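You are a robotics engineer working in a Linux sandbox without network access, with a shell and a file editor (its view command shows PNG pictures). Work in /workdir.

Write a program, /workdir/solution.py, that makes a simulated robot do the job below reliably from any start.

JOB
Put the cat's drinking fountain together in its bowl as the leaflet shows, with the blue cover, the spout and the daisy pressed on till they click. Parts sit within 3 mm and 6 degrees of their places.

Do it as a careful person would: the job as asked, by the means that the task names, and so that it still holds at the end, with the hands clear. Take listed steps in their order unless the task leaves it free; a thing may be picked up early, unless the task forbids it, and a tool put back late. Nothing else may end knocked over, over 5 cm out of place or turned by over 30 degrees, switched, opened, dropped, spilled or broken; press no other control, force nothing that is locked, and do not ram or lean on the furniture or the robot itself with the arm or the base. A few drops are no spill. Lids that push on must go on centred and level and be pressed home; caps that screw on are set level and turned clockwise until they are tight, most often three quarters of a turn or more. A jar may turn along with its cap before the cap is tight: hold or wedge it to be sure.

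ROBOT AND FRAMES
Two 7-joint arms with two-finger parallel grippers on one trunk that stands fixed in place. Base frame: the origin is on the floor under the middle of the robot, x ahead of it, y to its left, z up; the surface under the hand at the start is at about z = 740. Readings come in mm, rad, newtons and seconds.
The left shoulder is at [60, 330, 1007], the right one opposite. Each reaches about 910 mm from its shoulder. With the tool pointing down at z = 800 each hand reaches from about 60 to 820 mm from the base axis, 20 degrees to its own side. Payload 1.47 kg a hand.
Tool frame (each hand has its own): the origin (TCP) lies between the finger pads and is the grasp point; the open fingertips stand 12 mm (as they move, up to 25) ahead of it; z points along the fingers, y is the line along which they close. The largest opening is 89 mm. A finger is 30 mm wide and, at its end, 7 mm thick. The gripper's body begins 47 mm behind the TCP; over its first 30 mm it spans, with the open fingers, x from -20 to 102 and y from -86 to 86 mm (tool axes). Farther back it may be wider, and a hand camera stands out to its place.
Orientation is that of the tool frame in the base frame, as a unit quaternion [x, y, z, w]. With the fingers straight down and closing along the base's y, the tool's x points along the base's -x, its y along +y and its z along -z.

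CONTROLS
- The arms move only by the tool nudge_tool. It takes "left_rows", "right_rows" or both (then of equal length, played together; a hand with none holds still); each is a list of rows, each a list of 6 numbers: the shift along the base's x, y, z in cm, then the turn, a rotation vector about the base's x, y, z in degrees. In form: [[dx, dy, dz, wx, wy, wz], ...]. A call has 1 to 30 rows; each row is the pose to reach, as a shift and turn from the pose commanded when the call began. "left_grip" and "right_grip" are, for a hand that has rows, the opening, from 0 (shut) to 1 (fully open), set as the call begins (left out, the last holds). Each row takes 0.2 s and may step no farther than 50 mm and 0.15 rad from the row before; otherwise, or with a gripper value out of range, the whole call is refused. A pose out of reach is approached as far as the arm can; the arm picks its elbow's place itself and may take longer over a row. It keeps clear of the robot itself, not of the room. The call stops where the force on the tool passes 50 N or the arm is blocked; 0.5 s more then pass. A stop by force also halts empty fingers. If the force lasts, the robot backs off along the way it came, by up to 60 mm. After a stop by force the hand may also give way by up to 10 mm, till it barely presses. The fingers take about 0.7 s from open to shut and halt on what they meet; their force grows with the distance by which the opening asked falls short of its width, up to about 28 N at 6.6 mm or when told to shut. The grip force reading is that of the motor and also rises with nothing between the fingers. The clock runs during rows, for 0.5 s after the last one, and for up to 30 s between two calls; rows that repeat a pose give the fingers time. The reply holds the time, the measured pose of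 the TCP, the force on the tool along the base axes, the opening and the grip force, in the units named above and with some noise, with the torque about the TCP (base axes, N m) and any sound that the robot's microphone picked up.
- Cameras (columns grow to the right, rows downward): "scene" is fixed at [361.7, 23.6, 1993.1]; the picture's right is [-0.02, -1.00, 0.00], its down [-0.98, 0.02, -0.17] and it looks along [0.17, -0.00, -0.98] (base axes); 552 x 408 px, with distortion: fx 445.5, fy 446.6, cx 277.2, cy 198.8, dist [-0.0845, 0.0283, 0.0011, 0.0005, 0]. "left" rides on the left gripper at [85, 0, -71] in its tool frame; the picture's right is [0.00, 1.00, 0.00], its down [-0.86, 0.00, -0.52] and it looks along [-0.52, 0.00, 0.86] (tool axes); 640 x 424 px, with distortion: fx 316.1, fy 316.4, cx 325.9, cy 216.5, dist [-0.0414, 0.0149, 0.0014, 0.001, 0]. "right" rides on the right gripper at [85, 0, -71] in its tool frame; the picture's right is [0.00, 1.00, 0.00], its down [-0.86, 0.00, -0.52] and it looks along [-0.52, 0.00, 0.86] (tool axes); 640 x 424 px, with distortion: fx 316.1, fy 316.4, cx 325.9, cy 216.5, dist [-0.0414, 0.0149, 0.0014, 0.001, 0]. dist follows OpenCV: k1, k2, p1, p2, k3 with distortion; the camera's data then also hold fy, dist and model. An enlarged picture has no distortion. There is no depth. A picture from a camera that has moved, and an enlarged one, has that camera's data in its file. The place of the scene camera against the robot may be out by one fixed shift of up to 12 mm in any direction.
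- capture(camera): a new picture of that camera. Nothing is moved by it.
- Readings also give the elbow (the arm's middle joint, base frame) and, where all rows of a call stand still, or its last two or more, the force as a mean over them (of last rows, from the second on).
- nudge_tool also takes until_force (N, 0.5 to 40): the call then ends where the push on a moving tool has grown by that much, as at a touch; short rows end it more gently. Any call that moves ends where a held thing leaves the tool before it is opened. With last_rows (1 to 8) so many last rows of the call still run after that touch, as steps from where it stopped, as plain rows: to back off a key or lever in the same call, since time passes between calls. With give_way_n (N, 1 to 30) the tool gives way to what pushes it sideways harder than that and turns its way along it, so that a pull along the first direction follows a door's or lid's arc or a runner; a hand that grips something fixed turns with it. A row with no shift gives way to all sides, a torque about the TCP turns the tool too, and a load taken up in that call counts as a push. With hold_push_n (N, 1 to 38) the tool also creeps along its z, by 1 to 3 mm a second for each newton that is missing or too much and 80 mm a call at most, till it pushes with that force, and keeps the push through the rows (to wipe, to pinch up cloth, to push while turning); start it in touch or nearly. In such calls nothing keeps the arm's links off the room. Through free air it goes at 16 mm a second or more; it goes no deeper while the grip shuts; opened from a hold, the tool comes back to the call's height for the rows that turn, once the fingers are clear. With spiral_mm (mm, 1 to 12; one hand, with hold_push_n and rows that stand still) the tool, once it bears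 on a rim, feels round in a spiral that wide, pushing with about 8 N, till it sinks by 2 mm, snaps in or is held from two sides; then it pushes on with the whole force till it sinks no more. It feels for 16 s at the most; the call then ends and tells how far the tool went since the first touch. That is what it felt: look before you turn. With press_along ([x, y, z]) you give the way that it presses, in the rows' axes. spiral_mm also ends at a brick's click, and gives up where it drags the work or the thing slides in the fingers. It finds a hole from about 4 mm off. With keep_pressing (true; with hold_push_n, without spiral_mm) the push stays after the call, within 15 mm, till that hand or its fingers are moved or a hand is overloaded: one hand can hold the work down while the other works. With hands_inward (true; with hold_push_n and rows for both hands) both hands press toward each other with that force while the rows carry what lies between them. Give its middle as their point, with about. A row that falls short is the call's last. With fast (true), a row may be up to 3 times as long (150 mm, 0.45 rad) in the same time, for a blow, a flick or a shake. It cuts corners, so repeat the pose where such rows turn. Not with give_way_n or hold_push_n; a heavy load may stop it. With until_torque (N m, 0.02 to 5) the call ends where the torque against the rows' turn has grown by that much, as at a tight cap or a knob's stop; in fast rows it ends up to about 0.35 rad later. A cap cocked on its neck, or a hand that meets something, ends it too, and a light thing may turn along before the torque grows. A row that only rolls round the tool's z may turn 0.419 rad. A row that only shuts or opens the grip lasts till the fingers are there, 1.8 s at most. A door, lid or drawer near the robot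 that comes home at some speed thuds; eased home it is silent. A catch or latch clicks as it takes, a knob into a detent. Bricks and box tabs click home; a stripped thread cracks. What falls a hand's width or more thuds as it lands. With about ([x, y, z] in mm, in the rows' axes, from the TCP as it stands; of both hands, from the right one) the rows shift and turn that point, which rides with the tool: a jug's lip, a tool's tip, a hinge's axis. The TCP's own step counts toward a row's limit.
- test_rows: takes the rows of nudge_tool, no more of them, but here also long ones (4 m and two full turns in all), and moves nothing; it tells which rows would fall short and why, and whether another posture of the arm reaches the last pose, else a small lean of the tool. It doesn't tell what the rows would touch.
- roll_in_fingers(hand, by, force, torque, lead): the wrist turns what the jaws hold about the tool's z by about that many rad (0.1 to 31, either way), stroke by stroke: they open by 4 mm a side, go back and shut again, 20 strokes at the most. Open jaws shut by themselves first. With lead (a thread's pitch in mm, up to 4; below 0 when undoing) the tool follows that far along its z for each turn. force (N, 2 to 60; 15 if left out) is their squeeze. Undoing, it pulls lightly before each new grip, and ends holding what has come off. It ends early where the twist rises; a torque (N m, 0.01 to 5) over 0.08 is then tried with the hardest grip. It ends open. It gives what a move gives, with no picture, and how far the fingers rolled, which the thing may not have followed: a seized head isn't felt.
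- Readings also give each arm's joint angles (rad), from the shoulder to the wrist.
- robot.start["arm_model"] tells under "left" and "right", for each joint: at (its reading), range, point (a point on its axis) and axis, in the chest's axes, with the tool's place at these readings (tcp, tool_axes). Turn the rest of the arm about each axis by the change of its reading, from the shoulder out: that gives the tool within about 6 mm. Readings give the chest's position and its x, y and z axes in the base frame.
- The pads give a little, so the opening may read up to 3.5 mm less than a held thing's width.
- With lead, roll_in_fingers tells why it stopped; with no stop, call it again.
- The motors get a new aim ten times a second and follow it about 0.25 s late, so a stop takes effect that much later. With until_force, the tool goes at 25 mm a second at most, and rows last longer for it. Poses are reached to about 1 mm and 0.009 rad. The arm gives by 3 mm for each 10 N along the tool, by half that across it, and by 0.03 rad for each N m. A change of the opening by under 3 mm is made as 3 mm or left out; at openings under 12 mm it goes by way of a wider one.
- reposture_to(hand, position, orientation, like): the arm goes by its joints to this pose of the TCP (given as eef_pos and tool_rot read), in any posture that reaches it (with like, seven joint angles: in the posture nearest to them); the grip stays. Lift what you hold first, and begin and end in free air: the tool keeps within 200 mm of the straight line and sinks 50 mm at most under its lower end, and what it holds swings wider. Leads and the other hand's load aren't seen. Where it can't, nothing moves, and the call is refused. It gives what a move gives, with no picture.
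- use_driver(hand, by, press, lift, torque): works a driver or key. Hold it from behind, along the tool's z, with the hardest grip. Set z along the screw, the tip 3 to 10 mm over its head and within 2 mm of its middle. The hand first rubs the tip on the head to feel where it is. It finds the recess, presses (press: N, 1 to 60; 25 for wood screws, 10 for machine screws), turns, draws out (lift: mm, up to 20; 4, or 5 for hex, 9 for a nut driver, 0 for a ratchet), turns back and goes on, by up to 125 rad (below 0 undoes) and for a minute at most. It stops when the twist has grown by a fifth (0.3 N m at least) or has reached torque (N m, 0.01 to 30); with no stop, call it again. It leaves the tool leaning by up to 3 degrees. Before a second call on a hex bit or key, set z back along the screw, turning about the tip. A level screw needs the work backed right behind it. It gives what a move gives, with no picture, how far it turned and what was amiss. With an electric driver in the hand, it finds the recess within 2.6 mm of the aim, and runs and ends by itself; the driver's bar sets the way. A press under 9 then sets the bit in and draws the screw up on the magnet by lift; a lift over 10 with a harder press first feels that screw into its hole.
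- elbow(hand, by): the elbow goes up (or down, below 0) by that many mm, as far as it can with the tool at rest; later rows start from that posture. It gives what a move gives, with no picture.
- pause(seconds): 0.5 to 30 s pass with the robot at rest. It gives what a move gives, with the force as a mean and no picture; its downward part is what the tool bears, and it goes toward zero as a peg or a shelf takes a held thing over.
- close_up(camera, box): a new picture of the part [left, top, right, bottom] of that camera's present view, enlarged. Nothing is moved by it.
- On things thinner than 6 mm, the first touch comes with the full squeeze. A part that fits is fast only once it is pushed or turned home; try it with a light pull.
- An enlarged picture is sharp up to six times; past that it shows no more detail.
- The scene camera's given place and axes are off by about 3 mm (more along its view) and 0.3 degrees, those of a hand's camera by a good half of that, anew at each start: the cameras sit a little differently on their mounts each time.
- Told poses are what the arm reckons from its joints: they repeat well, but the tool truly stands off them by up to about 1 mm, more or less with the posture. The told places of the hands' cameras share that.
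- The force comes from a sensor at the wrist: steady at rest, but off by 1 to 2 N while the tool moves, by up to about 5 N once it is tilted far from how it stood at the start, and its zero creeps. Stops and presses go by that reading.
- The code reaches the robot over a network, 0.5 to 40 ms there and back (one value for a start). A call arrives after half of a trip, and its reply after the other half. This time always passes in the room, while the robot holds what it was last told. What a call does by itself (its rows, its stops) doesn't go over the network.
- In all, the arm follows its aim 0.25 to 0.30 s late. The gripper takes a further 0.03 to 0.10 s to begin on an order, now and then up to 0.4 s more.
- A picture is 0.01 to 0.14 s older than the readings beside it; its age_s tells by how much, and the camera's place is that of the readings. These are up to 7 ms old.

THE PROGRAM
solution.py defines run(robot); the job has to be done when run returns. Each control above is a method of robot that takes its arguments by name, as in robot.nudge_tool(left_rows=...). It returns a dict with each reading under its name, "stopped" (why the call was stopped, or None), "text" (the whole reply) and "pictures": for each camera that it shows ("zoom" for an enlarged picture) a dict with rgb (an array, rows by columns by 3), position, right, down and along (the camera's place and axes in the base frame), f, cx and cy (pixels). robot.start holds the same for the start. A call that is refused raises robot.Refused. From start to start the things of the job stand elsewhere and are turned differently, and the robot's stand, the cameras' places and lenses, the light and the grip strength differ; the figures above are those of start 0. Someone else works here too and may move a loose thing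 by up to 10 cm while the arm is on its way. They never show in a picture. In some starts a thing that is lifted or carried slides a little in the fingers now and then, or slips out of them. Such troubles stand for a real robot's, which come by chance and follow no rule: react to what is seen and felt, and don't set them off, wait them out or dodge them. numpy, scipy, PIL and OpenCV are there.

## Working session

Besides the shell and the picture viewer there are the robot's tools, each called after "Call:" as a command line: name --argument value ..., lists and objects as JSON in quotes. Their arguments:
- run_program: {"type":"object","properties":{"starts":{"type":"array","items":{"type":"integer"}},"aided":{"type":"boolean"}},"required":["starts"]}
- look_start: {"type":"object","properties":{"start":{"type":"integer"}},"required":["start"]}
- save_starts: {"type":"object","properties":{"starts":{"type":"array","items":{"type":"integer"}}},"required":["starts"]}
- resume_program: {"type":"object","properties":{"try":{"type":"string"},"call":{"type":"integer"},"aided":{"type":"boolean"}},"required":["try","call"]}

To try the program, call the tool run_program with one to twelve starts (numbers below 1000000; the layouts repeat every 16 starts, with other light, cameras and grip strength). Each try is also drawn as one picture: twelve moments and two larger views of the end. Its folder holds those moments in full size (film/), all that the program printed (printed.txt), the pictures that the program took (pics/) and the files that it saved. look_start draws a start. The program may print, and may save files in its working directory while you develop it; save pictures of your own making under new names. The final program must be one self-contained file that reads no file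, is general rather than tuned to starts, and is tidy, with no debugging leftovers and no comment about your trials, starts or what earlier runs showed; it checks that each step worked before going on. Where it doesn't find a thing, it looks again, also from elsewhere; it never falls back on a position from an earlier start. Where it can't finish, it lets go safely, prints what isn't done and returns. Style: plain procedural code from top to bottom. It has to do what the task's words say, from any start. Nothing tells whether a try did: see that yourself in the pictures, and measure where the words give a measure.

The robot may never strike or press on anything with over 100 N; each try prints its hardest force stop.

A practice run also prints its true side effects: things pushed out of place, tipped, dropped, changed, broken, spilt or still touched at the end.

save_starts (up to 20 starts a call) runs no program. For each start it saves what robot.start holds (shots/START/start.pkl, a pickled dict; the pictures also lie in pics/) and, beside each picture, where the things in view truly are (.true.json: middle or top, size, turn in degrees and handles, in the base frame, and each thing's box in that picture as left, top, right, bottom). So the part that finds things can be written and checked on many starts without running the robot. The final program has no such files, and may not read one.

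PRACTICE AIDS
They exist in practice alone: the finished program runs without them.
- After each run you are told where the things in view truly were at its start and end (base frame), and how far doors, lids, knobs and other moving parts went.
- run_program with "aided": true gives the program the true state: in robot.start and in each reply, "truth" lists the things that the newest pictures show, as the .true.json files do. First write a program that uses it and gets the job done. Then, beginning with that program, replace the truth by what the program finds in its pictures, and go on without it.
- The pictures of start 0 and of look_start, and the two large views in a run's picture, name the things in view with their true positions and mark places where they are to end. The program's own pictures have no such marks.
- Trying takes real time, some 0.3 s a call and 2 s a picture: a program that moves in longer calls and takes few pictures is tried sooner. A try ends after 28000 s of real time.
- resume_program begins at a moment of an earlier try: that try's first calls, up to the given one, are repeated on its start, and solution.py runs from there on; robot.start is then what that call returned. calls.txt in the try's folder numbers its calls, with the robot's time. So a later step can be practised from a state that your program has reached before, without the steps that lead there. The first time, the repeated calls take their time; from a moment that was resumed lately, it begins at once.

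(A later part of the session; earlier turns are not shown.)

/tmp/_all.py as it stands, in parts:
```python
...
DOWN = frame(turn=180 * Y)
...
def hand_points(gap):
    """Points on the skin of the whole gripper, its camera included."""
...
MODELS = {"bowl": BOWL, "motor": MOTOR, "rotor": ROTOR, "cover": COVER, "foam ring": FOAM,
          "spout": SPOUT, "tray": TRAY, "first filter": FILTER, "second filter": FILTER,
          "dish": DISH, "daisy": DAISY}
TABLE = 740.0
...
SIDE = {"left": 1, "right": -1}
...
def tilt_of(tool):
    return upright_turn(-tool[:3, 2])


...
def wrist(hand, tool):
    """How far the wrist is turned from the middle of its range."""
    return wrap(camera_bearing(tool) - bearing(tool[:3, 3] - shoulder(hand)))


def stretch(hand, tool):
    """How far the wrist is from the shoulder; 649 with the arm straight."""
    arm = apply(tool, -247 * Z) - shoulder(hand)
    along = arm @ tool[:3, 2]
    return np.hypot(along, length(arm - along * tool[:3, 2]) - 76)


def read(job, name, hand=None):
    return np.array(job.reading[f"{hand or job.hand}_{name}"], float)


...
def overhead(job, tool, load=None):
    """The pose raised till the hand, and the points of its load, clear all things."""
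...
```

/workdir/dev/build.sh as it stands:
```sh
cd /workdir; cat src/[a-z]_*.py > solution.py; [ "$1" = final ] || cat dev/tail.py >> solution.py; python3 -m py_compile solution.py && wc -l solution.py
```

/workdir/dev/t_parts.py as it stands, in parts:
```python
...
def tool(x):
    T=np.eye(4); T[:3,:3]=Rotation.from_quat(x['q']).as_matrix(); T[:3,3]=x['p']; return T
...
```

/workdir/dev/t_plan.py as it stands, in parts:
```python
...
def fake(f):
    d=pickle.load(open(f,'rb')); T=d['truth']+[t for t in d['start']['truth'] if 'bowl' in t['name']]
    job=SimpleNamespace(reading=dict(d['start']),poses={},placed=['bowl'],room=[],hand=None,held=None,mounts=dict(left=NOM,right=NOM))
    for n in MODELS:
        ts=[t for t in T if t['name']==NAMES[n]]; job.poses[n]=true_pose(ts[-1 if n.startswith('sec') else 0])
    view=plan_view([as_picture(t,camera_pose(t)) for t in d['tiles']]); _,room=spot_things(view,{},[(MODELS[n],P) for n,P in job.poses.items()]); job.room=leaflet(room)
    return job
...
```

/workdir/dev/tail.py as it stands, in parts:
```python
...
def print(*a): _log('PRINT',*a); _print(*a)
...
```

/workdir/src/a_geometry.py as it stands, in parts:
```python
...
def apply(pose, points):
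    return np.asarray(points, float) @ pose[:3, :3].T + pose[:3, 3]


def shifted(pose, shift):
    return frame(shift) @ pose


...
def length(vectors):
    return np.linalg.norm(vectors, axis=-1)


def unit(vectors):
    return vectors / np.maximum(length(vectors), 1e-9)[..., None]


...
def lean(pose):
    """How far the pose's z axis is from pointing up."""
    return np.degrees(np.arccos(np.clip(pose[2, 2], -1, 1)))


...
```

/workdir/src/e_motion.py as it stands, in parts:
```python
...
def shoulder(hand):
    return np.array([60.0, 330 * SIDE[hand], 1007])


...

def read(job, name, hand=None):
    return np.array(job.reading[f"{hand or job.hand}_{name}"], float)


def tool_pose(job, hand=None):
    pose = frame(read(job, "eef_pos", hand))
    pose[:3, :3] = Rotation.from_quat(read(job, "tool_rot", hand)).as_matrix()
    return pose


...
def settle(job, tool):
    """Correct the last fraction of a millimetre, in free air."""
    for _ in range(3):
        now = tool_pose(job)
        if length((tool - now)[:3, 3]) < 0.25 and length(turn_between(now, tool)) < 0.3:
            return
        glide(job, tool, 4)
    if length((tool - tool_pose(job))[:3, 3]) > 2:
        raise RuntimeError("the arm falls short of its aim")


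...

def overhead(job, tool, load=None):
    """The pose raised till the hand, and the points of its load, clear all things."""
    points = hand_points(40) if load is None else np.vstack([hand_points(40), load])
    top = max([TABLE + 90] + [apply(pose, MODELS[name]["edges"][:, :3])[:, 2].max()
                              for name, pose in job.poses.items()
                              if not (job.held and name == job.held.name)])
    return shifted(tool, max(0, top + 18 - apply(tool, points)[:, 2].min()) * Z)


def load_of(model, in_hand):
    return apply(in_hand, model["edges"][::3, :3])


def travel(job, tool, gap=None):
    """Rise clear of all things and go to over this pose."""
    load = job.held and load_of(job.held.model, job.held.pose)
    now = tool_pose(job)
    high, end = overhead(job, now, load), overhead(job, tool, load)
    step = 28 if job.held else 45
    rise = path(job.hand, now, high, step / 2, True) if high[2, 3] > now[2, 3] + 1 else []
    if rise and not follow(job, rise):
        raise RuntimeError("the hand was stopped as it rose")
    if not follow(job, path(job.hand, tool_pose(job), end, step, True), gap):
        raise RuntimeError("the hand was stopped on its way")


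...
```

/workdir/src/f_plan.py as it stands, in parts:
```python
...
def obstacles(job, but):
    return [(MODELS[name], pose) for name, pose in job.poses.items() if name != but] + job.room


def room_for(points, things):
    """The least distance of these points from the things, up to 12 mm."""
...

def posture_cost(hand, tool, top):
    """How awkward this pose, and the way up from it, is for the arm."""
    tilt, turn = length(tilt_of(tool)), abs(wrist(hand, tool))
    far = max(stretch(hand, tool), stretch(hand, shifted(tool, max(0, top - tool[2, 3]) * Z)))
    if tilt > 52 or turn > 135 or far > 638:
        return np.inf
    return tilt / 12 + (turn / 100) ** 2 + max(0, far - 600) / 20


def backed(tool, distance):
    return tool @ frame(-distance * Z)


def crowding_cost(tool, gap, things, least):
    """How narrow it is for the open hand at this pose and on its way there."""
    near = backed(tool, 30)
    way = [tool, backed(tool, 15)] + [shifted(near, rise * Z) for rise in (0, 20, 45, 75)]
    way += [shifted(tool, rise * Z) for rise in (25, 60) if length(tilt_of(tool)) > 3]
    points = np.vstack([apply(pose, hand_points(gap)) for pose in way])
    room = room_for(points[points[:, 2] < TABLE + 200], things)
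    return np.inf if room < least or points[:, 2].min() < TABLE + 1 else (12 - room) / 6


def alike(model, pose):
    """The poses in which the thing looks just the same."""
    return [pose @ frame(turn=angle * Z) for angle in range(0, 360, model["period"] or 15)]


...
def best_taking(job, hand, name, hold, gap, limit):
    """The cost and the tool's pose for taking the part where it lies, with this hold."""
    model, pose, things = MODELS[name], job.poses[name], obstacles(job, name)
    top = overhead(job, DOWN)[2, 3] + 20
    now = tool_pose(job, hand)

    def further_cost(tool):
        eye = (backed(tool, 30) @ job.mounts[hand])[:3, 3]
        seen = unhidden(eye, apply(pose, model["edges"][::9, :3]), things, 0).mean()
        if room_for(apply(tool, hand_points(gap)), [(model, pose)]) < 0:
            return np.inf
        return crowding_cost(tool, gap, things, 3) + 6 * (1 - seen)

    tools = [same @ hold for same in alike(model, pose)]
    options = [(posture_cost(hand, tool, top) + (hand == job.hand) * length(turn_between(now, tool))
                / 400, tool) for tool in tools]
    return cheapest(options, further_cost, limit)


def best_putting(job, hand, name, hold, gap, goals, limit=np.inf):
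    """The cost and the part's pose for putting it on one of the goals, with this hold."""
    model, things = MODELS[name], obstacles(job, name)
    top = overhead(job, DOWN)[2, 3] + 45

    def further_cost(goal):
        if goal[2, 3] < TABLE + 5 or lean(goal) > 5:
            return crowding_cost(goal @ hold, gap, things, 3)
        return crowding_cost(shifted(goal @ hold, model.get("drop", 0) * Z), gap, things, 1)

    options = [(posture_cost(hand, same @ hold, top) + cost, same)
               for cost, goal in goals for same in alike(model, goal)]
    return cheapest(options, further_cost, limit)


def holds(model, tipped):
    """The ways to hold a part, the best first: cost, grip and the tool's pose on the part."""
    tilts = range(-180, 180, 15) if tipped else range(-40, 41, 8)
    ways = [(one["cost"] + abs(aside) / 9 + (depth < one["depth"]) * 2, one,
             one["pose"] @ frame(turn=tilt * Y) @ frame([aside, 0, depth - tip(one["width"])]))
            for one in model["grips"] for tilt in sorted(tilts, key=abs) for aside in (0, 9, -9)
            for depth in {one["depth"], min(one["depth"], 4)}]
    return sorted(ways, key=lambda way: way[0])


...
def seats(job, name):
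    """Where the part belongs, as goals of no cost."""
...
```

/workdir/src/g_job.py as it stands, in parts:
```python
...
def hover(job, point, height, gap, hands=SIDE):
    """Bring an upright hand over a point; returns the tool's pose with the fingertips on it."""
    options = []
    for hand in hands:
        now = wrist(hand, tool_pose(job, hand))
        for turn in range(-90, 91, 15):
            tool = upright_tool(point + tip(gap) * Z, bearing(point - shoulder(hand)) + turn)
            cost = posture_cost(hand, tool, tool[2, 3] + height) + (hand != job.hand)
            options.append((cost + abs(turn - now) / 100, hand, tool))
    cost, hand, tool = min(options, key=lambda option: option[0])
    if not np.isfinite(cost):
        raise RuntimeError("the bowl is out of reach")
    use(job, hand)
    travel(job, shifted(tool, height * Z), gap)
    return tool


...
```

```bash
cd /workdir; cat dev/t_spot.py; python3 - <<'E'
import re
s=open('src/f_plan.py').read()
s=s.replace("""    return np.inf if room < least or points[:, 2].min() < TABLE + 1 else (12 - room) / 6
""","""    low = points[:, 2].min() - TABLE
    return np.inf if room < least or low < -1.5 else (12 - room) / 6 + 2 * max(0, 1.5 - low)
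""")
open('src/f_plan.py','w').write(s)
E
cat > dev/t_why.py <<'E'
import sys
args=sys.argv[1:]; sys.argv=sys.argv[:1]
exec(open('/workdir/dev/t_plan.py').read())
from collections import Counter
for a in args:
    st,name=a.split(':'); name=[n for n in MODELS if n.startswith(name)][0]
    f=[f for f in sorted(glob.glob('runs/01[34]*/data.pkl')) if f.endswith(f'start{st}/data.pkl')][0]
    job=fake(f)
    for n in list(MODELS)[1:]:
        if n==name: break
        job.poses[n]=seats(job,n)[0][1]; job.placed.append(n)
    model,pose=MODELS[name],job.poses[name]; things=obstacles(job,name); top=overhead(job,DOWN)[2,3]+20
    print(a,pose[:3,3],'bowl',job.poses['bowl'][:3,3],'leaflet',job.room[0][1][:3,3],'top',top,{n:P[:2,3].round().tolist() for n,P in job.poses.items() if n not in job.placed})
    rows=[]
    for c,one,hold in holds(model,False):
        for hand in SIDE:
            for same in alike(model,pose):
                T=same@hold
                far=stretch(hand,T); far2=stretch(hand,shifted(T,(top-T[2,3])*Z))
                if max(far,far2)>660 or abs(wrist(hand,T))>135: continue
                hp=apply(T,hand_points(one['open']))
                rs={n:room_for(hp,[(MODELS[n],P)]) for n,P in job.poses.items()}; rs['leaf']=room_for(hp,job.room)
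                own=rs.pop(name); w=min(rs,key=rs.get)
                rows.append((max(far,far2),far,far2,hand,length(tilt_of(T)),wrist(hand,T),own,w,rs[w],hp[:,2].min()-TABLE,crowding_cost(T,one['open'],things,3),c))
    rows.sort(key=lambda r:(max(0,r[0]-638)/5+max(0,-r[6])+max(0,3-r[8])+max(0,-r[9]),r[4]))
    for r in rows[:6]: print('   far %.0f/%.0f %s tilt %.0f beta %.0f own %.1f %s %.1f low %.1f crowd %.1f c %.1f'%r[1:])
E
python3 dev/t_why.py 0:daisy 3:daisy 7:daisy 11:daisy 2:cover 6:foam 15:foam 4:dish 11:dish
```

```text
exec(open('/workdir/dev/lib.py').read())
import time
NAMES={'bowl':'fountain bowl','dish':'drinking dish','tray':'filter tray','first filter':'carbon filter','second filter':'carbon filter','daisy':'plastic daisy','foam ring':'foam ring','motor':'cordless pump motor','cover':'rotor cover','spout':'riser spout','rotor':'pump rotor'}
def true_pose(t):
    T=frame([t['centre'][0],t['centre'][1],t['foot_top_z'][0]],Z*t['yaw'])
    return T@frame([-42,0,0]) if 'carbon' in t['name'] else T
_m=match_at; LOG=[]
def match_at(view,shares,model,rests,spot):
    r=_m(view,shares,model,rests,spot); LOG.append((model,r)); return r
if __name__=='__main__':
  for f in sorted(glob.glob('runs/01[345]*/data.pkl'))[int(sys.argv[1])::int(sys.argv[2])]:
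    d=pickle.load(open(f,'rb')); T=d['truth']+[t for t in d['start']['truth'] if 'bowl' in t['name']]; t0=time.time(); LOG.clear()
    view=plan_view([as_picture(t,camera_pose(t)) for t in d['tiles']])
    found,room=spot_things(view,{n:[frame(TABLE*Z)] for n in MODELS},[])
    out=[]; E={}
    for n,P in found.items():
        t=min([t for t in T if t['name']==NAMES[n]],key=lambda t:length((P-true_pose(t))[:2,3])); E[n]=(P-true_pose(t))[:2,3],wrap(bearing(P[:,0])-t['yaw'],MODELS[n]['period'] or 1e-3)
    b=np.median([e[0] for e in E.values()],0)
    for n in NAMES:
        if n not in found: out.append(n[:3]+' MISSING'); continue
        s=[r[0] for m,r in LOG if r[1] is found[n]][0]; s2=max([r[0] for m,r in LOG if m is MODELS[n] and r[1] is not None and length((r[1]-found[n])[:2,3])>20]+[0])
        out.append(f'{n[:3]} {s*10:.0f}/{s2*10:.0f} {length(E[n][0]-b):.0f},{E[n][1]:.0f}')
    print(f[13:-9],'%.0fs'%(time.time()-t0),b.round(),'|'.join(out))
0:daisy [836. -29. 740.] bowl [630.   0. 740.] leaflet [912.   10.5 740. ] top 933.0131222532945 {'daisy': [836.0, -29.0]}
   far 637/642 right tilt 32 beta 11 own -0.6 dish 10.5 low 20.9 crowd 0.2 c 1.0
   far 630/635 right tilt 32 beta 11 own -2.0 dish 5.7 low 16.1 crowd 1.0 c 0.0
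   far 640/643 right tilt 40 beta 42 own -1.4 bowl 12.0 low 8.6 crowd 0.0 c 1.0
   far 615/614 right tilt 40 beta 11 own -1.3 dish 1.7 low 20.2 crowd inf c 1.0
   far 641/647 right tilt 32 beta -19 own -0.9 dish 3.7 low 20.9 crowd 1.4 c 1.0
   far 623/627 right tilt 32 beta 11 own -1.2 dish 1.0 low 11.3 crowd inf c 1.0
3:daisy [774. -64. 740.] bowl [ 630. -100.  740.] leaflet [867. -72. 740.] top 933.0131222532945 {'daisy': [774.0, -64.0]}
   far 623/639 right tilt 16 beta 2 own 0.1 dish 5.4 low 21.6 crowd 1.1 c 1.0
   far 631/648 right tilt 16 beta -28 own -0.2 dish 1.3 low 21.6 crowd inf c 1.0
   far 592/603 right tilt 24 beta 2 own -0.3 dish -0.7 low 21.2 crowd inf c 1.0
   far 626/632 left tilt 32 beta 21 own -0.9 tray -1.3 low 20.9 crowd inf c 1.0
   far 579/587 right tilt 32 beta -29 own -0.9 tray -1.3 low 20.9 crowd inf c 1.0
   far 564/570 right tilt 32 beta 2 own -0.6 bowl -1.5 low 20.9 crowd inf c 1.0
7:daisy [816. -75. 740.] bowl [630.   0. 740.] leaflet [884.   65.5 740. ] top 933.0131222532945 {'daisy': [816.0, -75.0]}
   far 627/639 right tilt 24 beta 1 own -0.3 bowl 12.0 low 21.2 crowd 0.0 c 1.0
   far 600/606 right tilt 32 beta 1 own -0.6 dish 6.7 low 20.9 crowd 1.0 c 1.0
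   far 618/626 right tilt 32 beta 32 own -0.9 bowl 12.0 low 20.9 crowd 0.0 c 1.0
   far 607/614 right tilt 32 beta 32 own -1.2 bowl 12.0 low 11.3 crowd 0.0 c 1.0
   far 599/601 right tilt 40 beta 32 own -1.3 bowl 12.0 low 20.2 crowd 0.0 c 1.0
   far 619/630 right tilt 24 beta 1 own -1.3 dish 9.1 low 17.5 crowd 0.5 c 0.0
11:daisy [770.  88. 740.] bowl [630.   0. 740.] leaflet [908.   -6.5 740. ] top 933.0131222532945 {'daisy': [770.0, 88.0]}
   far 618/633 left tilt 24 beta -52 own -0.6 dish 8.6 low 21.2 crowd 0.6 c 1.0
   far 618/633 left tilt 24 beta 128 own -0.6 dish 8.6 low 21.2 crowd 0.6 c 1.0
   far 625/642 left tilt 16 beta 38 own 0.1 dish 7.5 low 21.6 crowd 0.8 c 1.0
   far 603/613 left tilt 32 beta -52 own -0.9 dish 11.7 low 20.9 crowd 0.3 c 1.0
   far 603/613 left tilt 32 beta 128 own -0.9 dish 11.7 low 20.9 crowd 0.3 c 1.0
   far 596/606 left tilt 32 beta -53 own -1.2 bowl 12.0 low 11.3 crowd 0.0 c 1.0
2:cover [769.  14. 740.] bowl [630. -50. 740.] leaflet [ 860. -171.  740.] top 892.2131222532945 {'cover': [769.0, 14.0], 'foam ring': [486.0, -134.0], 'spout': [540.0, -222.0], 'tray': [795.0, 249.0], 'first filter': [505.0, 249.0], 'second filter': [402.0, -272.0], 'dish': [701.0, -494.0], 'daisy': [619.0, -284.0]}
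   far 642/643 left tilt 40 beta -64 own 8.3 bowl 12.0 low -0.2 crowd 3.4 c 2.0
   far 644/645 left tilt 40 beta 117 own 8.3 tray 7.0 low 5.6 crowd 0.8 c 3.0
   far 644/645 left tilt 40 beta -63 own 8.3 bowl 10.4 low 5.6 crowd 0.3 c 3.0
   far 644/645 left tilt 40 beta -63 own 8.3 bowl 10.2 low 5.2 crowd 0.3 c 1.0
   far 644/645 left tilt 40 beta 117 own 8.3 tray 7.3 low 5.2 crowd 0.8 c 1.0
   far 643/643 left tilt 40 beta -64 own 8.3 bowl 12.0 low -0.6 crowd 4.1 c 0.0
6:foam [811. -45. 740.] bowl [630. -50. 740.] leaflet [894. -86. 740.] top 892.2131222532945 {'foam ring': [811.0, -45.0], 'spout': [594.0, -195.0], 'tray': [768.0, 337.0], 'first filter': [475.0, -15.0], 'second filter': [490.0, -327.0], 'dish': [745.0, -379.0], 'daisy': [464.0, -206.0]}
   far 636/640 right tilt 24 beta -3 own 8.4 bowl 3.5 low 9.2 crowd 1.4 c 3.0
   far 637/640 right tilt 24 beta -3 own 8.4 bowl 3.5 low 7.4 crowd 1.4 c 1.0
   far 638/642 right tilt 24 beta 12 own 8.4 bowl 4.5 low 9.2 crowd 1.2 c 3.0
   far 639/643 right tilt 24 beta 12 own 8.4 bowl 5.3 low 7.4 crowd 1.1 c 1.0
   far 640/644 right tilt 24 beta -18 own 8.4 bowl 4.5 low 9.2 crowd 1.3 c 3.0
   far 641/645 right tilt 24 beta -18 own 8.4 bowl 3.5 low 7.4 crowd 1.4 c 1.0
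15:foam [781. -38. 740.] bowl [630.   0. 740.] leaflet [867.   41.5 740. ] top 892.2131222532945 {'foam ring': [781.0, -38.0], 'spout': [656.0, -188.0], 'tray': [731.0, 337.0], 'first filter': [418.0, 283.0], 'second filter': [479.0, 9.0], 'dish': [696.0, -445.0], 'daisy': [542.0, -232.0]}
   far 639/647 right tilt 16 beta -24 own 8.4 bowl 3.0 low 7.3 crowd inf c 2.0
   far 642/649 right tilt 16 beta -9 own 8.4 bowl 4.6 low 9.8 crowd 1.4 c 3.0
   far 642/650 right tilt 16 beta -9 own 8.4 bowl 3.5 low 7.8 crowd 1.4 c 1.0
   far 646/654 right tilt 16 beta -24 own 8.4 bowl 5.5 low 9.8 crowd 1.1 c 3.0
   far 642/651 right tilt 16 beta -40 own 8.4 bowl 2.3 low 4.8 crowd inf c 3.0
   far 647/655 right tilt 16 beta -24 own 8.4 bowl 3.5 low 7.8 crowd 1.4 c 1.0
4:dish [ 769. -248.  740.] bowl [630. 100. 740.] leaflet [901. 153. 740.] top 933.0131222532945 {'dish': [769.0, -248.0], 'daisy': [435.0, -28.0]}
   far 512/530 right tilt 22 beta -42 own 3.1 bowl 12.0 low 0.8 crowd 1.3 c 2.0
   far 489/506 right tilt 22 beta 52 own 3.1 bowl 12.0 low 0.8 crowd 1.3 c 2.0
   far 519/537 right tilt 22 beta -41 own 2.2 bowl 12.0 low 0.8 crowd 1.3 c 3.0
   far 505/523 right tilt 22 beta -42 own 2.2 bowl 12.0 low 0.8 crowd 1.3 c 3.0
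   far 495/512 right tilt 22 beta 52 own 2.2 bowl 12.0 low 0.8 crowd 1.3 c 3.0
   far 482/500 right tilt 22 beta 53 own 2.2 bowl 12.0 low 0.8 crowd 1.3 c 3.0
11:dish [ 865. -377.  740.] bowl [630.   0. 740.] leaflet [908.   -6.5 740. ] top 933.0131222532945 {'dish': [865.0, -377.0], 'daisy': [770.0, 88.0]}
   far 557/571 right tilt 22 beta -112 own 3.1 bowl 12.0 low 0.8 crowd 1.3 c 2.0
   far 545/558 right tilt 22 beta 85 own 3.1 bowl 12.0 low 0.8 crowd 1.3 c 2.0
   far 548/561 right tilt 22 beta 102 own 3.1 bowl 12.0 low 0.8 crowd 1.3 c 2.0
   far 566/580 right tilt 22 beta 119 own 3.1 bowl 12.0 low 0.8 crowd 1.3 c 2.0
   far 554/567 right tilt 22 beta -112 own 2.2 bowl 12.0 low 0.8 crowd 1.3 c 3.0
   far 561/575 right tilt 22 beta -113 own 2.2 bowl 12.0 low 0.8 crowd 1.3 c 3.0
```

```bash
cd /workdir; grep -n -i "daisy" dev/e*.py | head -20; python3 - <<'E'
s=open('src/e_motion.py').read()
s=s.replace('''def read(job, name, hand=None):''','''def raised(hand, tool, rise):
    """The pose raised, and drawn in as far as it takes to keep it in reach."""
    high = shifted(tool, rise * Z)
    excess = max(0, stretch(hand, high) - max(636, min(644, stretch(hand, tool))))
    return shifted(high, excess * unit((shoulder(hand) - tool[:3, 3]) * [1, 1, 0]))


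def read(job, name, hand=None):''')
s=s.replace('''def overhead(job, tool, load=None):
    """The pose raised till the hand, and the points of its load, clear all things."""
    points = hand_points(40) if load is None else np.vstack([hand_points(40), load])
    top = max([TABLE + 90] + [apply(pose, MODELS[name]["edges"][:, :3])[:, 2].max()
                              for name, pose in job.poses.items()
                              if not (job.held and name == job.held.name)])
    return shifted(tool, max(0, top + 18 - apply(tool, points)[:, 2].min()) * Z)


def load_of(model, in_hand):
    return apply(in_hand, model["edges"][::3, :3])
''','''def overhead(job, tool):
    """The pose raised till the hand, with what it holds, clears all things."""
    points, held = hand_points(40), job.held
    if held:
        points = np.vstack([points, apply(held.pose, held.model["edges"][:, :3])])
    top = max([TABLE + 90] + [apply(pose, MODELS[name]["edges"][:, :3])[:, 2].max()
                              for name, pose in job.poses.items()
                              if not (held and name == held.name)])
    return raised(job.hand, tool, max(0, top + 18 - apply(tool, points)[:, 2].min()))
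''')
s=s.replace('''    load = job.held and load_of(job.held.model, job.held.pose)
    now = tool_pose(job)
    high, end = overhead(job, now, load), overhead(job, tool, load)
''','''    now = tool_pose(job)
    high, end = overhead(job, now), overhead(job, tool)
''')
open('src/e_motion.py','w').write(s)
s=open('src/f_plan.py').read()
s=s.replace('''def posture_cost(hand, tool, top):
    """How awkward this pose, and the way up from it, is for the arm."""
    tilt, turn = length(tilt_of(tool)), abs(wrist(hand, tool))
    far = max(stretch(hand, tool), stretch(hand, shifted(tool, max(0, top - tool[2, 3]) * Z)))
    if tilt > 52 or turn > 135 or far > 638:
        return np.inf
    return tilt / 12 + (turn / 100) ** 2 + max(0, far - 600) / 20
''','''def posture_cost(hand, tool, rise=0):
    """How awkward this pose, and the way straight up from it, is for the arm."""
    tilt, turn = length(tilt_of(tool)), abs(wrist(hand, tool))
    far = max(stretch(hand, tool), stretch(hand, shifted(tool, rise * Z)))
    if tilt > 52 or turn > 135 or far > 643:
        return np.inf
    return tilt / 12 + (turn / 100) ** 2 + (max(0, far - 600) / 22) ** 2
''')
s=s.replace('''def crowding_cost(tool, gap, things, least):''','''def crowding_cost(hand, tool, gap, things, least):''')
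s=s.replace('''    near = backed(tool, 30)
    way = [tool, backed(tool, 15)] + [shifted(near, rise * Z) for rise in (0, 20, 45, 75)]
    way += [shifted(tool, rise * Z) for rise in (25, 60) if length(tilt_of(tool)) > 3]
''','''    way = [tool, backed(tool, 15)] + [raised(hand, backed(tool, 30), up) for up in (0, 20, 45, 75)]
    way += [raised(hand, tool, up) for up in (25, 60, 100) if length(tilt_of(tool)) > 3]
''')
s=s.replace('''    top = overhead(job, DOWN)[2, 3] + 20
''','')
s=s.replace('''    top = overhead(job, DOWN)[2, 3] + 45
''','')
s=s.replace('crowding_cost(tool, gap, things, 3)','crowding_cost(hand, tool, gap, things, 3)')
s=s.replace('''        if goal[2, 3] < TABLE + 5 or lean(goal) > 5:
            return crowding_cost(goal @ hold, gap, things, 3)
        return crowding_cost(shifted(goal @ hold, model.get("drop", 0) * Z), gap, things, 1)

    options = [(posture_cost(hand, same @ hold, top) + cost, same)
''','''        if on_table(goal):
            return crowding_cost(hand, goal @ hold, gap, things, 3)
        return crowding_cost(hand, shifted(goal @ hold, model.get("drop", 0) * Z), gap, things, 1)

    options = [(posture_cost(hand, same @ hold, 0 if on_table(goal) else model["entry"] + 12) + cost, same)
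''')
s=s.replace('''def best_putting(''','''def on_table(pose):
    return pose[2, 3] < TABLE + 5 or lean(pose) > 5


def best_putting(''')
s=s.replace("posture_cost(hand, tool, top) +","posture_cost(hand, tool) +")
s=s.replace("range(-40, 41, 8)","range(-48, 49, 6)")
open('src/f_plan.py','w').write(s)
s=open('src/g_job.py').read()
s=s.replace("posture_cost(hand, tool, tool[2, 3] + height)","posture_cost(hand, tool, 10)")
s=s.replace("travel(job, shifted(tool, height * Z), gap)","travel(job, raised(hand, tool, height), gap)")
open('src/g_job.py','w').write(s)
E
sh dev/build.sh; (python3 dev/t_plan.py 0 2 & python3 dev/t_plan.py 1 2; wait)
```

```text
dev/e1.py:30:    look('right',c('plastic daisy'),0,0,170,35,off=0.2)
dev/e3.py:16:    for h,n,w,tip,yaw,rad,hh in [('right','riser spout',16,803,-90,50,39),('left','rotor cover',30,749,90,22,12),('right','plastic daisy',54,755,-57-90+60,30,12),('left','pump rotor',18,758,-124+180+60,22,12)]:
dev/e4.py:25:    side2('right',c('plastic daisy'),25,17,200,28,'daisy',tilt=60)
dev/e7.py:70:    P=c('plastic daisy')
dev/e7.py:71:    off=pick(h,P,180,19,21,34,'daisy',rad=35)
dev/e7.py:72:    tr('daisy')
dev/e7.py:74:    zoom(h,[630,100,890],40,'daisyhigh')
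dev/e7.py:76:    zoom(h,[630,100,880],40,'daisyover')
dev/e7.py:79:    tr('daisy')
dev/e7.py:82:    tr('daisy')
dev/e7.py:85:    zoom(h,[630,100,880],40,'daisydone')
1422 solution.py
t0 14s [912.   10.5] mot:l0 rot:l0 cov:r0 foa:r0 spo:r0 tra:l6 fir:l0 sec:r0 dis:r22 dai:FAIL
t1 19s [865. -83.] mot:l0 rot:l0 cov:r24 foa:l0 spo:r12 tra:l0 fir:r0 sec:r0 dis:r22 dai:l0
t3 18s [867. -72.] mot:l6 rot:r0 cov:r0 foa:r0 spo:r0 tra:l18 fir:l0 sec:r0 dis:r22 dai:r12g1
t2 31s [ 860. -171.] mot:r0 rot:l24 cov:r18 foa:l0 spo:r0 tra:l0g4>l0 fir:l0g1 sec:r0 dis:r22 dai:r0
t5 16s [895.  132.5] mot:l0g1 rot:l6 cov:l0 foa:l0 spo:l0 tra:l0 fir:r0 sec:r18g1 dis:r22g1 dai:l0g1
t4 15s [901. 153.] mot:l0 rot:l0 cov:l0 foa:l0 spo:l0 tra:l0 fir:l0 sec:r0 dis:r22g1 dai:l0
t7 16s [884.   65.5] mot:l0 rot:l0 cov:l0 foa:r0 spo:r12 tra:l0 fir:l0 sec:r0 dis:r22 dai:FAIL
t6 18s [894. -86.] mot:l0 rot:r0 cov:l0 foa:r24 spo:r0 tra:l0 fir:l0 sec:r0g1 dis:r22 dai:r0
t11 14s [908.   -6.5] mot:l0 rot:l0 cov:r0 foa:l0 spo:r0 tra:l0 fir:l0 sec:r0 dis:r22 dai:l12
t10 21s [899. 139.] mot:l0 rot:l0 cov:l30 foa:l0 spo:l24 tra:l0 fir:l0g1 sec:l6 dis:r22g1 dai:l0
t13 19s [854.  -97.5] mot:r0 rot:r30 cov:r0 foa:r12 spo:r0 tra:l6 fir:r0 sec:r0g1 dis:r22 dai:r0g1
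t12 15s [881.   89.5] mot:l18 rot:l0 cov:l12 foa:l0 spo:l6 tra:l0 fir:l0 sec:l0 dis:r22 dai:l0
t14 16s [879.   78.5] mot:l0 rot:l0 cov:l6 foa:l0 spo:r6 tra:l6 fir:l0 sec:r0 dis:r22 dai:FAIL
t15 30s [867.   41.5] mot:l0 rot:r6 cov:l12 foa:FAIL spo:r0 tra:l0 fir:l0g1 sec:l0 dis:r22g1 dai:r0
t8 16s [935.  10.] mot:l12 rot:r0 cov:l12 foa:r0 spo:r0 tra:l6 fir:r0 sec:r6 dis:r22 dai:FAIL
t9 17s [891.  -37.5] mot:l0 rot:l0 cov:l0 foa:r24 spo:r6 tra:l6 fir:l0 sec:r0 dis:r22 dai:l0g1
```

```bash
cd /workdir; cat dev/e3.py; ls runs; grep -l -i "daisy" runs/*/printed.txt; for f in runs/003*/printed.txt; do echo $f; grep -i -A8 daisy $f | cut -c1-200 | head -40; done
```

```text
def run(robot):
    init(robot)
    c=lambda n,k=0: np.array(truth(n,k=k)['centre'])
    def show(h,P,rad,tag,dist=190,els=(0,35)):
        o='left' if h=='right' else 'right'; s=1 if o=='left' else -1
        for el in els:
            e=np.radians(el)
            a=np.array([0,-s*np.cos(e),np.sin(e)]); e2=e-0.2
            R=camR([0,-s*np.cos(e2),np.sin(e2)],[0,0,1]) if el<10 else camR(a,[1,0,0])
            p=P-a*dist-R.apply(CAM)
            try: repo(o,p,R)
            except robot.Refused as ex: print('refused',ex); continue
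            zoom(o,P,rad,tag+str(el))
        repo(o,[400,s*400,1000],down(s*120))
    repo('left',[400,400,1000],down(120)); repo('right',[400,-400,1000],down(-120))
    for h,n,w,tip,yaw,rad,hh in [('right','riser spout',16,803,-90,50,39),('left','rotor cover',30,749,90,22,12),('right','plastic daisy',54,755,-57-90+60,30,12),('left','pump rotor',18,758,-124+180+60,22,12)]:
        P=c(n); z=tip+25
        move(h,[P[0],P[1],900],down(yaw),grip=w+24,hold=2)
        move(h,[P[0],P[1],z],hold=2)
        move(h,hold=1)
        zoom(h,[P[0],P[1],740+hh],rad*1.2,n[-5:]+'pre')
        move(h,grip=0,hold=4)
        move(h,[P[0],P[1],1000])
        Q=np.array([470,0,1130.])
        move(h,Q,down(180 if h=='left' else -180),hold=2)
        zoom(h,Q+[0,0,740+hh-z],rad*1.2,n[-5:]+'held')
        move(h,Q,down(90 if h=='left' else -90),hold=2)
        show(h,Q+[0,0,740+hh-z],rad,n[-5:])
        move(h,[P[0],P[1],1000],down(yaw))
        move(h,[P[0],P[1],z+10])
        move(h,[P[0],P[1],z-2],until_force=3)
        move(h,grip=w+24,hold=4)
        move(h,[P[0],P[1],950])
        s=1 if h=='left' else -1
        move(h,[400,s*400,1000],down(s*120))
002_start0
003_start0
004_start0
005_start4
006_start4
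007_start4
008_start4
009_start4
010_start0
010_start11
010_start4
011_start0
011_start11
011_start4
012_start0
012_start4
012_start7
013_start0
013_start1
013_start2
013_start3
013_start4
013_start5
013_start6
013_start7
014_start10
014_start11
014_start12
014_start13
014_start14
014_start15
014_start8
014_start9
015_start13
015_start19
015_start22
015_start31
015_start42
015_start55
016_start2
016_start4
017_start2
017_start4
runs/002_start0/printed.txt
runs/004_start0/printed.txt
runs/006_start4/printed.txt
runs/009_start4/printed.txt
runs/003_start0/printed.txt
```

Call:
run_program --starts '[4]' --aided true

```text
start 4: the program ran to its end; ended at 176 s after 109 calls; force stops 0; side effects: none; picture: runs/018_start4/film.png
truly, at the start (base frame, mm): cordless pump motor middle [734.0, 254.0, 756.0], turned 92.0 degrees; pump rotor middle [409.0, 125.0, 753.0], turned -124.0 degrees; foam ring middle [374.0, -136.0, 749.0], turned 86.0 degrees; filter tray middle [735.0, 455.0, 753.0], turned -118.0 degrees; carbon filter middle [520.0, 307.0, 752.0], turned 153.0 degrees; carbon filter middle [473.0, -307.0, 752.0], turned 60.0 degrees; drinking dish middle [769.0, -248.0, 748.0], turned 64.0 degrees; rotor cover middle [470.0, 121.0, 753.0], turned -130.0 degrees; riser spout middle [568.0, -74.0, 779.0], turned -117.0 degrees; plastic daisy middle [435.0, -28.0, 754.0], turned -57.0 degrees; fountain bowl middle [630.0, 100.0, 785.0], turned -90.0 degrees
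truly, at the end (base frame, mm): cordless pump motor middle [629.0, 101.0, 764.0], turned 90.0 degrees; pump rotor middle [387.0, 129.0, 748.0], turned -120.0 degrees; foam ring middle [374.0, -136.0, 749.0], turned 86.0 degrees; filter tray middle [735.0, 455.0, 753.0], turned -118.0 degrees; carbon filter middle [520.0, 307.0, 752.0], turned 153.0 degrees; carbon filter middle [473.0, -307.0, 752.0], turned 60.0 degrees; drinking dish middle [769.0, -248.0, 748.0], turned 64.0 degrees; rotor cover middle [470.0, 121.0, 753.0], turned -130.0 degrees; riser spout middle [568.0, -74.0, 779.0], turned -117.0 degrees; plastic daisy middle [435.0, -28.0, 754.0], turned -57.0 degrees
Trying again: the rotor slipped out of the fingers.
Trying again: the rotor is no longer where it was.
Trying again: the rotor is no longer where it was.
Trying again: the rotor is no longer where it was.
Trying again: the rotor is no longer where it was.
Not done: rotor, cover, foam ring, spout, tray, first filter, second filter, dish, daisy
```

```bash
cd /workdir; cut -c1-260 runs/018_start4/log.txt; cat runs/004_start0/printed.txt | cut -c1-220 | sed -n 1,200p | grep -n -i -B6 -A8 "daisy" | head -60
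```

```text
    5 calibrate left [-1.5 -0.4  0.8] #1 q 1.00 n 260 
   14 calibrate right [ 1.   1.3 -4.2] #2 q 1.00 n 260 
   19 survey 8s {'first filter': ([458.0, -352.0], 0), 'second filter': ([562.0, 283.0], 0), 'tray': ([740.0, 452.0], 0), 'bowl': ([635.0, 96.0], 0), 'dish': ([776.0, -255.0], 0), 'daisy': ([440.0, -35.0], 0), 'rotor': ([414.0, 120.0], 0), 'spout': ([575.0, -8
   31   measure bowl #3 q 0.92 n 499  [629.5 100.6 740. ] yaw -90.0 lean 0.0 moved [-5.8  4.9 -0. ] | true d [-0.5  0.6] z 740.0 yaw -90.0 tilt 0
   31 PART motor real 28
   31  plan 0.2s motor left final grip 0 [733.2 254.  776. ] beta 8 tilt 0 far 602 -> [629.5 100.6 783.9] beta -158 tilt 0 far 538
   35   measure motor #4 q 0.88 n 384  [732.5 253.7 739.9] yaw -88.3 lean 0.0 moved [-0.6 -0.2 -0.1] | true d [-1.4 -0.3] z 740.0 yaw 92.0 tilt 0
   35  plan 0.2s motor left final grip 0 [732.6 253.7 775.8] beta 8 tilt 0 far 601 -> [629.5 100.6 783.9] beta -158 tilt 0 far 538
   44   measure motor #5 q 0.74 n 374  [732.4 254.  739.9] yaw -88.3 lean 0.1 moved [-0.1  0.3  0. ] | true d [-1.6  0. ] z 740.0 yaw 92.0 tilt 0
   53  took motor gap 49.9 in hand [-0.  -0.  35.5]
   58   held #6 q 0.56 n 316 #7 q 0.79 n 317  moved [ 1.4 -0.   1. ] [-0.   0.4 -0. ] gap 49.9 | true d [-0.3 -0.4] z 845.0 yaw 92.0 tilt 0
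   63   held #8 q 0.75 n 317 #9 q 0.75 n 317  moved [-0.3 -0.   0.1] [-0.  -0.7  0. ] gap 49.9 | true d [-0.5  0.2] z 846.0 yaw 90.0 tilt 0
   63   measure bowl #10 q 0.88 n 446  [629.  100.3 739.9] yaw -89.9 lean 0.1 moved [-0.5 -0.3 -0.1] | true d [-0.9  0.3] z 740.0 yaw -90.0 tilt 0
   76   held #11 q 0.74 n 317 #12 q 0.73 n 317  moved [ 0.5 -0.1 -0.2] [ 0.1  0.4 -0.1] gap 49.9 | true d [0.7 0.1] z 765.0 yaw 90.0 tilt 1
   76   measure bowl #13 q 0.74 n 100  [628.8 100.5 740. ] yaw -89.7 lean 0.2 moved [-0.2  0.1  0.1] | true d [-1.1  0.4] z 740.0 yaw -90.0 tilt 0
   83    reply [627.5, 100.5, 783.6] F [0.4, -0.4, 0.4] gap 49.9 stopped in row 20 (left hand): the force on the tool changed ["stopped in row 20 (left hand): the force on the tool changed by as much as was asked; the commanded pose now lies on the row's line,
   88   lowered to -0.7 off [ 0.4 -0.1] F [ 0.4 -0.4  0.4]
   95   measure motor #14 q 0.86 n 381  [628.2 100.6 748.3] yaw -89.8 lean 0.2 moved [-0.6  0.1  0.3] | true d [-0.7 -0.4] z 748.0 yaw 90.0 tilt 0
   95   measure bowl #15 q 0.81 n 324  [629.  100.3 739.8] yaw -89.4 lean 0.1 moved [ 0.2 -0.2 -0.2] | true d [-0.9  0.3] z 740.0 yaw -90.0 tilt 0
   95 PART rotor real 85
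   95  plan 0.5s rotor left final grip 0 [407.7 124.6 782.3] beta 29 tilt 0 far 329 -> [628.2 100.6 804.1] beta 173 tilt 0 far 539
   98   measure rotor #16 q 0.96 n 185  [407.7 125.7 740. ] yaw -4.1 lean 0.0 moved [ 0.   1.1 -0. ] | true d [-1.3  0.7] z 740.0 yaw -124.0 tilt 0
   98  plan 0.4s rotor left final grip 0 [407.7 125.7 782.3] beta 26 tilt 0 far 328 -> [628.2 100.6 804.1] beta 173 tilt 0 far 539
  103   measure rotor #17 q 0.95 n 190  [407.8 125.6 740. ] yaw -3.9 lean 0.0 moved [ 0.1 -0.1  0. ] | true d [-1.2  0.6] z 740.0 yaw -124.0 tilt 0
  113  took rotor gap 18.3 in hand [-0.1  0.  42.5]
  113    reply [406.9, 125.6, 856.4] F [-0.2, -0.2, -0.1] gap 0.0 stopped in row 9 (left hand): the held thing left the tool;  ['stopped in row 9 (left hand): the held thing left the tool; the commanded pose is now the measured one']
  115 PRINT Trying again: the rotor slipped out of the fingers.
  115 PART rotor real 100
  120 survey 11s {'first filter': ([452.0, -347.0], 0), 'second filter': ([556.0, 288.0], 0), 'tray': ([734.0, 457.0], 0), 'dish': ([771.0, -250.0], 0), 'daisy': ([434.0, -30.0], 0), 'spout': ([569.0, -76.0], 0), 'cover': ([468.0, 120.0], 0), 'foam ring': ([37
  120  plan 0.5s rotor left final grip 0 [377.2 130.7 782.3] beta 23 tilt 0 far 299 -> [628.2 100.6 804.1] beta 173 tilt 0 far 539
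  130   measure rotor #18 q 0.29 n 175  None moved  
  130 PRINT Trying again: the rotor is no longer where it was.
  130 PART rotor real 117
  134 survey 9s {'first filter': ([452.0, -347.0], 0), 'second filter': ([556.0, 288.0], 0), 'tray': ([734.0, 457.0], 0), 'dish': ([771.0, -250.0], 0), 'daisy': ([434.0, -30.0], 0), 'spout': ([569.0, -76.0], 0), 'cover': ([468.0, 120.0], 0), 'foam ring': ([373
  134  plan 0.5s rotor left final grip 0 [377.1 130.6 782.3] beta 24 tilt 0 far 299 -> [628.2 100.6 804.1] beta 173 tilt 0 far 539
  144   measure rotor #19 q 0.29 n 178  None moved  
  144 PRINT Trying again: the rotor is no longer where it was.
  144 PART rotor real 132
  148 survey 10s {'first filter': ([452.0, -347.0], 0), 'second filter': ([556.0, 288.0], 0), 'tray': ([734.0, 457.0], 0), 'dish': ([771.0, -250.0], 0), 'daisy': ([434.0, -30.0], 0), 'spout': ([569.0, -76.0], 0), 'cover': ([468.0, 120.0], 0), 'foam ring': ([37
  148  plan 0.5s rotor left final grip 0 [376.6 130.4 782.3] beta 26 tilt 0 far 299 -> [628.2 100.6 804.1] beta 173 tilt 0 far 539
  158   measure rotor #20 q 0.33 n 180  None moved  
  158 PRINT Trying again: the rotor is no longer where it was.
  158 PART rotor real 148
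  162 survey 9s {'first filter': ([452.0, -347.0], 0), 'second filter': ([556.0, 288.0], 0), 'tray': ([734.0, 457.0], 0), 'dish': ([771.0, -250.0], 0), 'daisy': ([434.0, -30.0], 0), 'spout': ([569.0, -76.0], 0), 'cover': ([468.0, 120.0], 0), 'foam ring': ([373
  162  plan 0.5s rotor left final grip 0 [377.2 130.5 782.3] beta 21 tilt 0 far 300 -> [628.2 100.6 804.1] beta 173 tilt 0 far 539
  172   measure rotor #21 q 0.34 n 178  None moved  
  172 PRINT Trying again: the rotor is no longer where it was.
  172 PRINT Not done: rotor, cover, foam ring, spout, tray, first filter, second filter, dish, daisy
  176 END ['bowl', 'motor'] [] 
  176   true cordless pump motor [629.0, 101.0, 764.0] 90.0 0 [748.0, 781.0]
  176   true pump rotor [387.0, 129.0, 748.0] -120.0 77 [736.0, 760.0]
  176   true foam ring [374.0, -136.0, 749.0] 86.0 0 [740.0, 758.0]
  176   true filter tray [735.0, 455.0, 753.0] -118.0 0 [740.0, 766.0]
  176   true carbon filter [520.0, 307.0, 752.0] 153.0 0 [740.0, 764.0]
  176   true carbon filter [473.0, -307.0, 752.0] 60.0 0 [740.0, 764.0]
  176   true drinking dish [769.0, -248.0, 748.0] 64.0 0 [740.0, 756.0]
  176   true rotor cover [470.0, 121.0, 753.0] -130.0 0 [740.0, 767.0]
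  176   true riser spout [568.0, -74.0, 779.0] -117.0 0 [740.0, 818.0]
  176   true plastic daisy [435.0, -28.0, 754.0] -57.0 0 [740.0, 768.0]
```

```bash
cd /workdir; ls runs/018_start4 runs/018_start4/ov | head -50; cat runs/018_start4/calls.txt | cut -c1-150 | sed -n 45,75p; cat > dev/ov.py <<'E'
import sys,cv2,numpy as np,glob
d=glob.glob('/workdir/runs/'+sys.argv[1]+'*')[0]; ids=[int(a) for a in sys.argv[2:]]
ims=[cv2.imread(f'{d}/ov/{i:03d}.jpg') for i in ids]
cols=3 if len(ims)>4 else min(2,len(ims)); w=1560//cols if cols>1 else 900
ims=[cv2.resize(i,(w,int(w*424/640)),interpolation=cv2.INTER_AREA) for i in ims]
while len(ims)%cols: ims.append(0*ims[0])
cv2.imwrite('/tmp/m.png',np.vstack([np.hstack(ims[k:k+cols]) for k in range(0,len(ims),cols)]))
E
python3 dev/ov.py 018_start4 5 7 11 13 17 18
```

```text
runs/018_start4:
calls.txt
film
film.png
log.txt
ov
pics
printed.txt
solution.py

runs/018_start4/ov:
001.jpg
002.jpg
003.jpg
004.jpg
005.jpg
006.jpg
007.jpg
008.jpg
009.jpg
010.jpg
011.jpg
012.jpg
013.jpg
014.jpg
015.jpg
016.jpg
017.jpg
018.jpg
019.jpg
020.jpg
021.jpg
45 75.7 s close_up
46 76.1 s close_up
47 77.4 s nudge_tool
48 78.5 s nudge_tool
49 79.7 s nudge_tool
50 80.8 s nudge_tool
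51 82.0 s nudge_tool
52 83.2 s nudge_tool
53 87.7 s nudge_tool
54 89.2 s nudge_tool
55 91.4 s nudge_tool
56 93.4 s nudge_tool
57 94.7 s nudge_tool
58 94.8 s close_up
59 94.9 s close_up
60 98.0 s nudge_tool
61 98.0 s close_up
62 99.8 s nudge_tool
63 103.3 s nudge_tool
64 103.3 s close_up
65 104.6 s nudge_tool
66 105.8 s nudge_tool
67 106.9 s nudge_tool
68 110.9 s nudge_tool
69 112.6 s nudge_tool
70 114.7 s nudge_tool
71 116.0 s nudge_tool
72 120.2 s nudge_tool
73 120.2 s close_up
74 120.2 s close_up
75 120.3 s close_up
```

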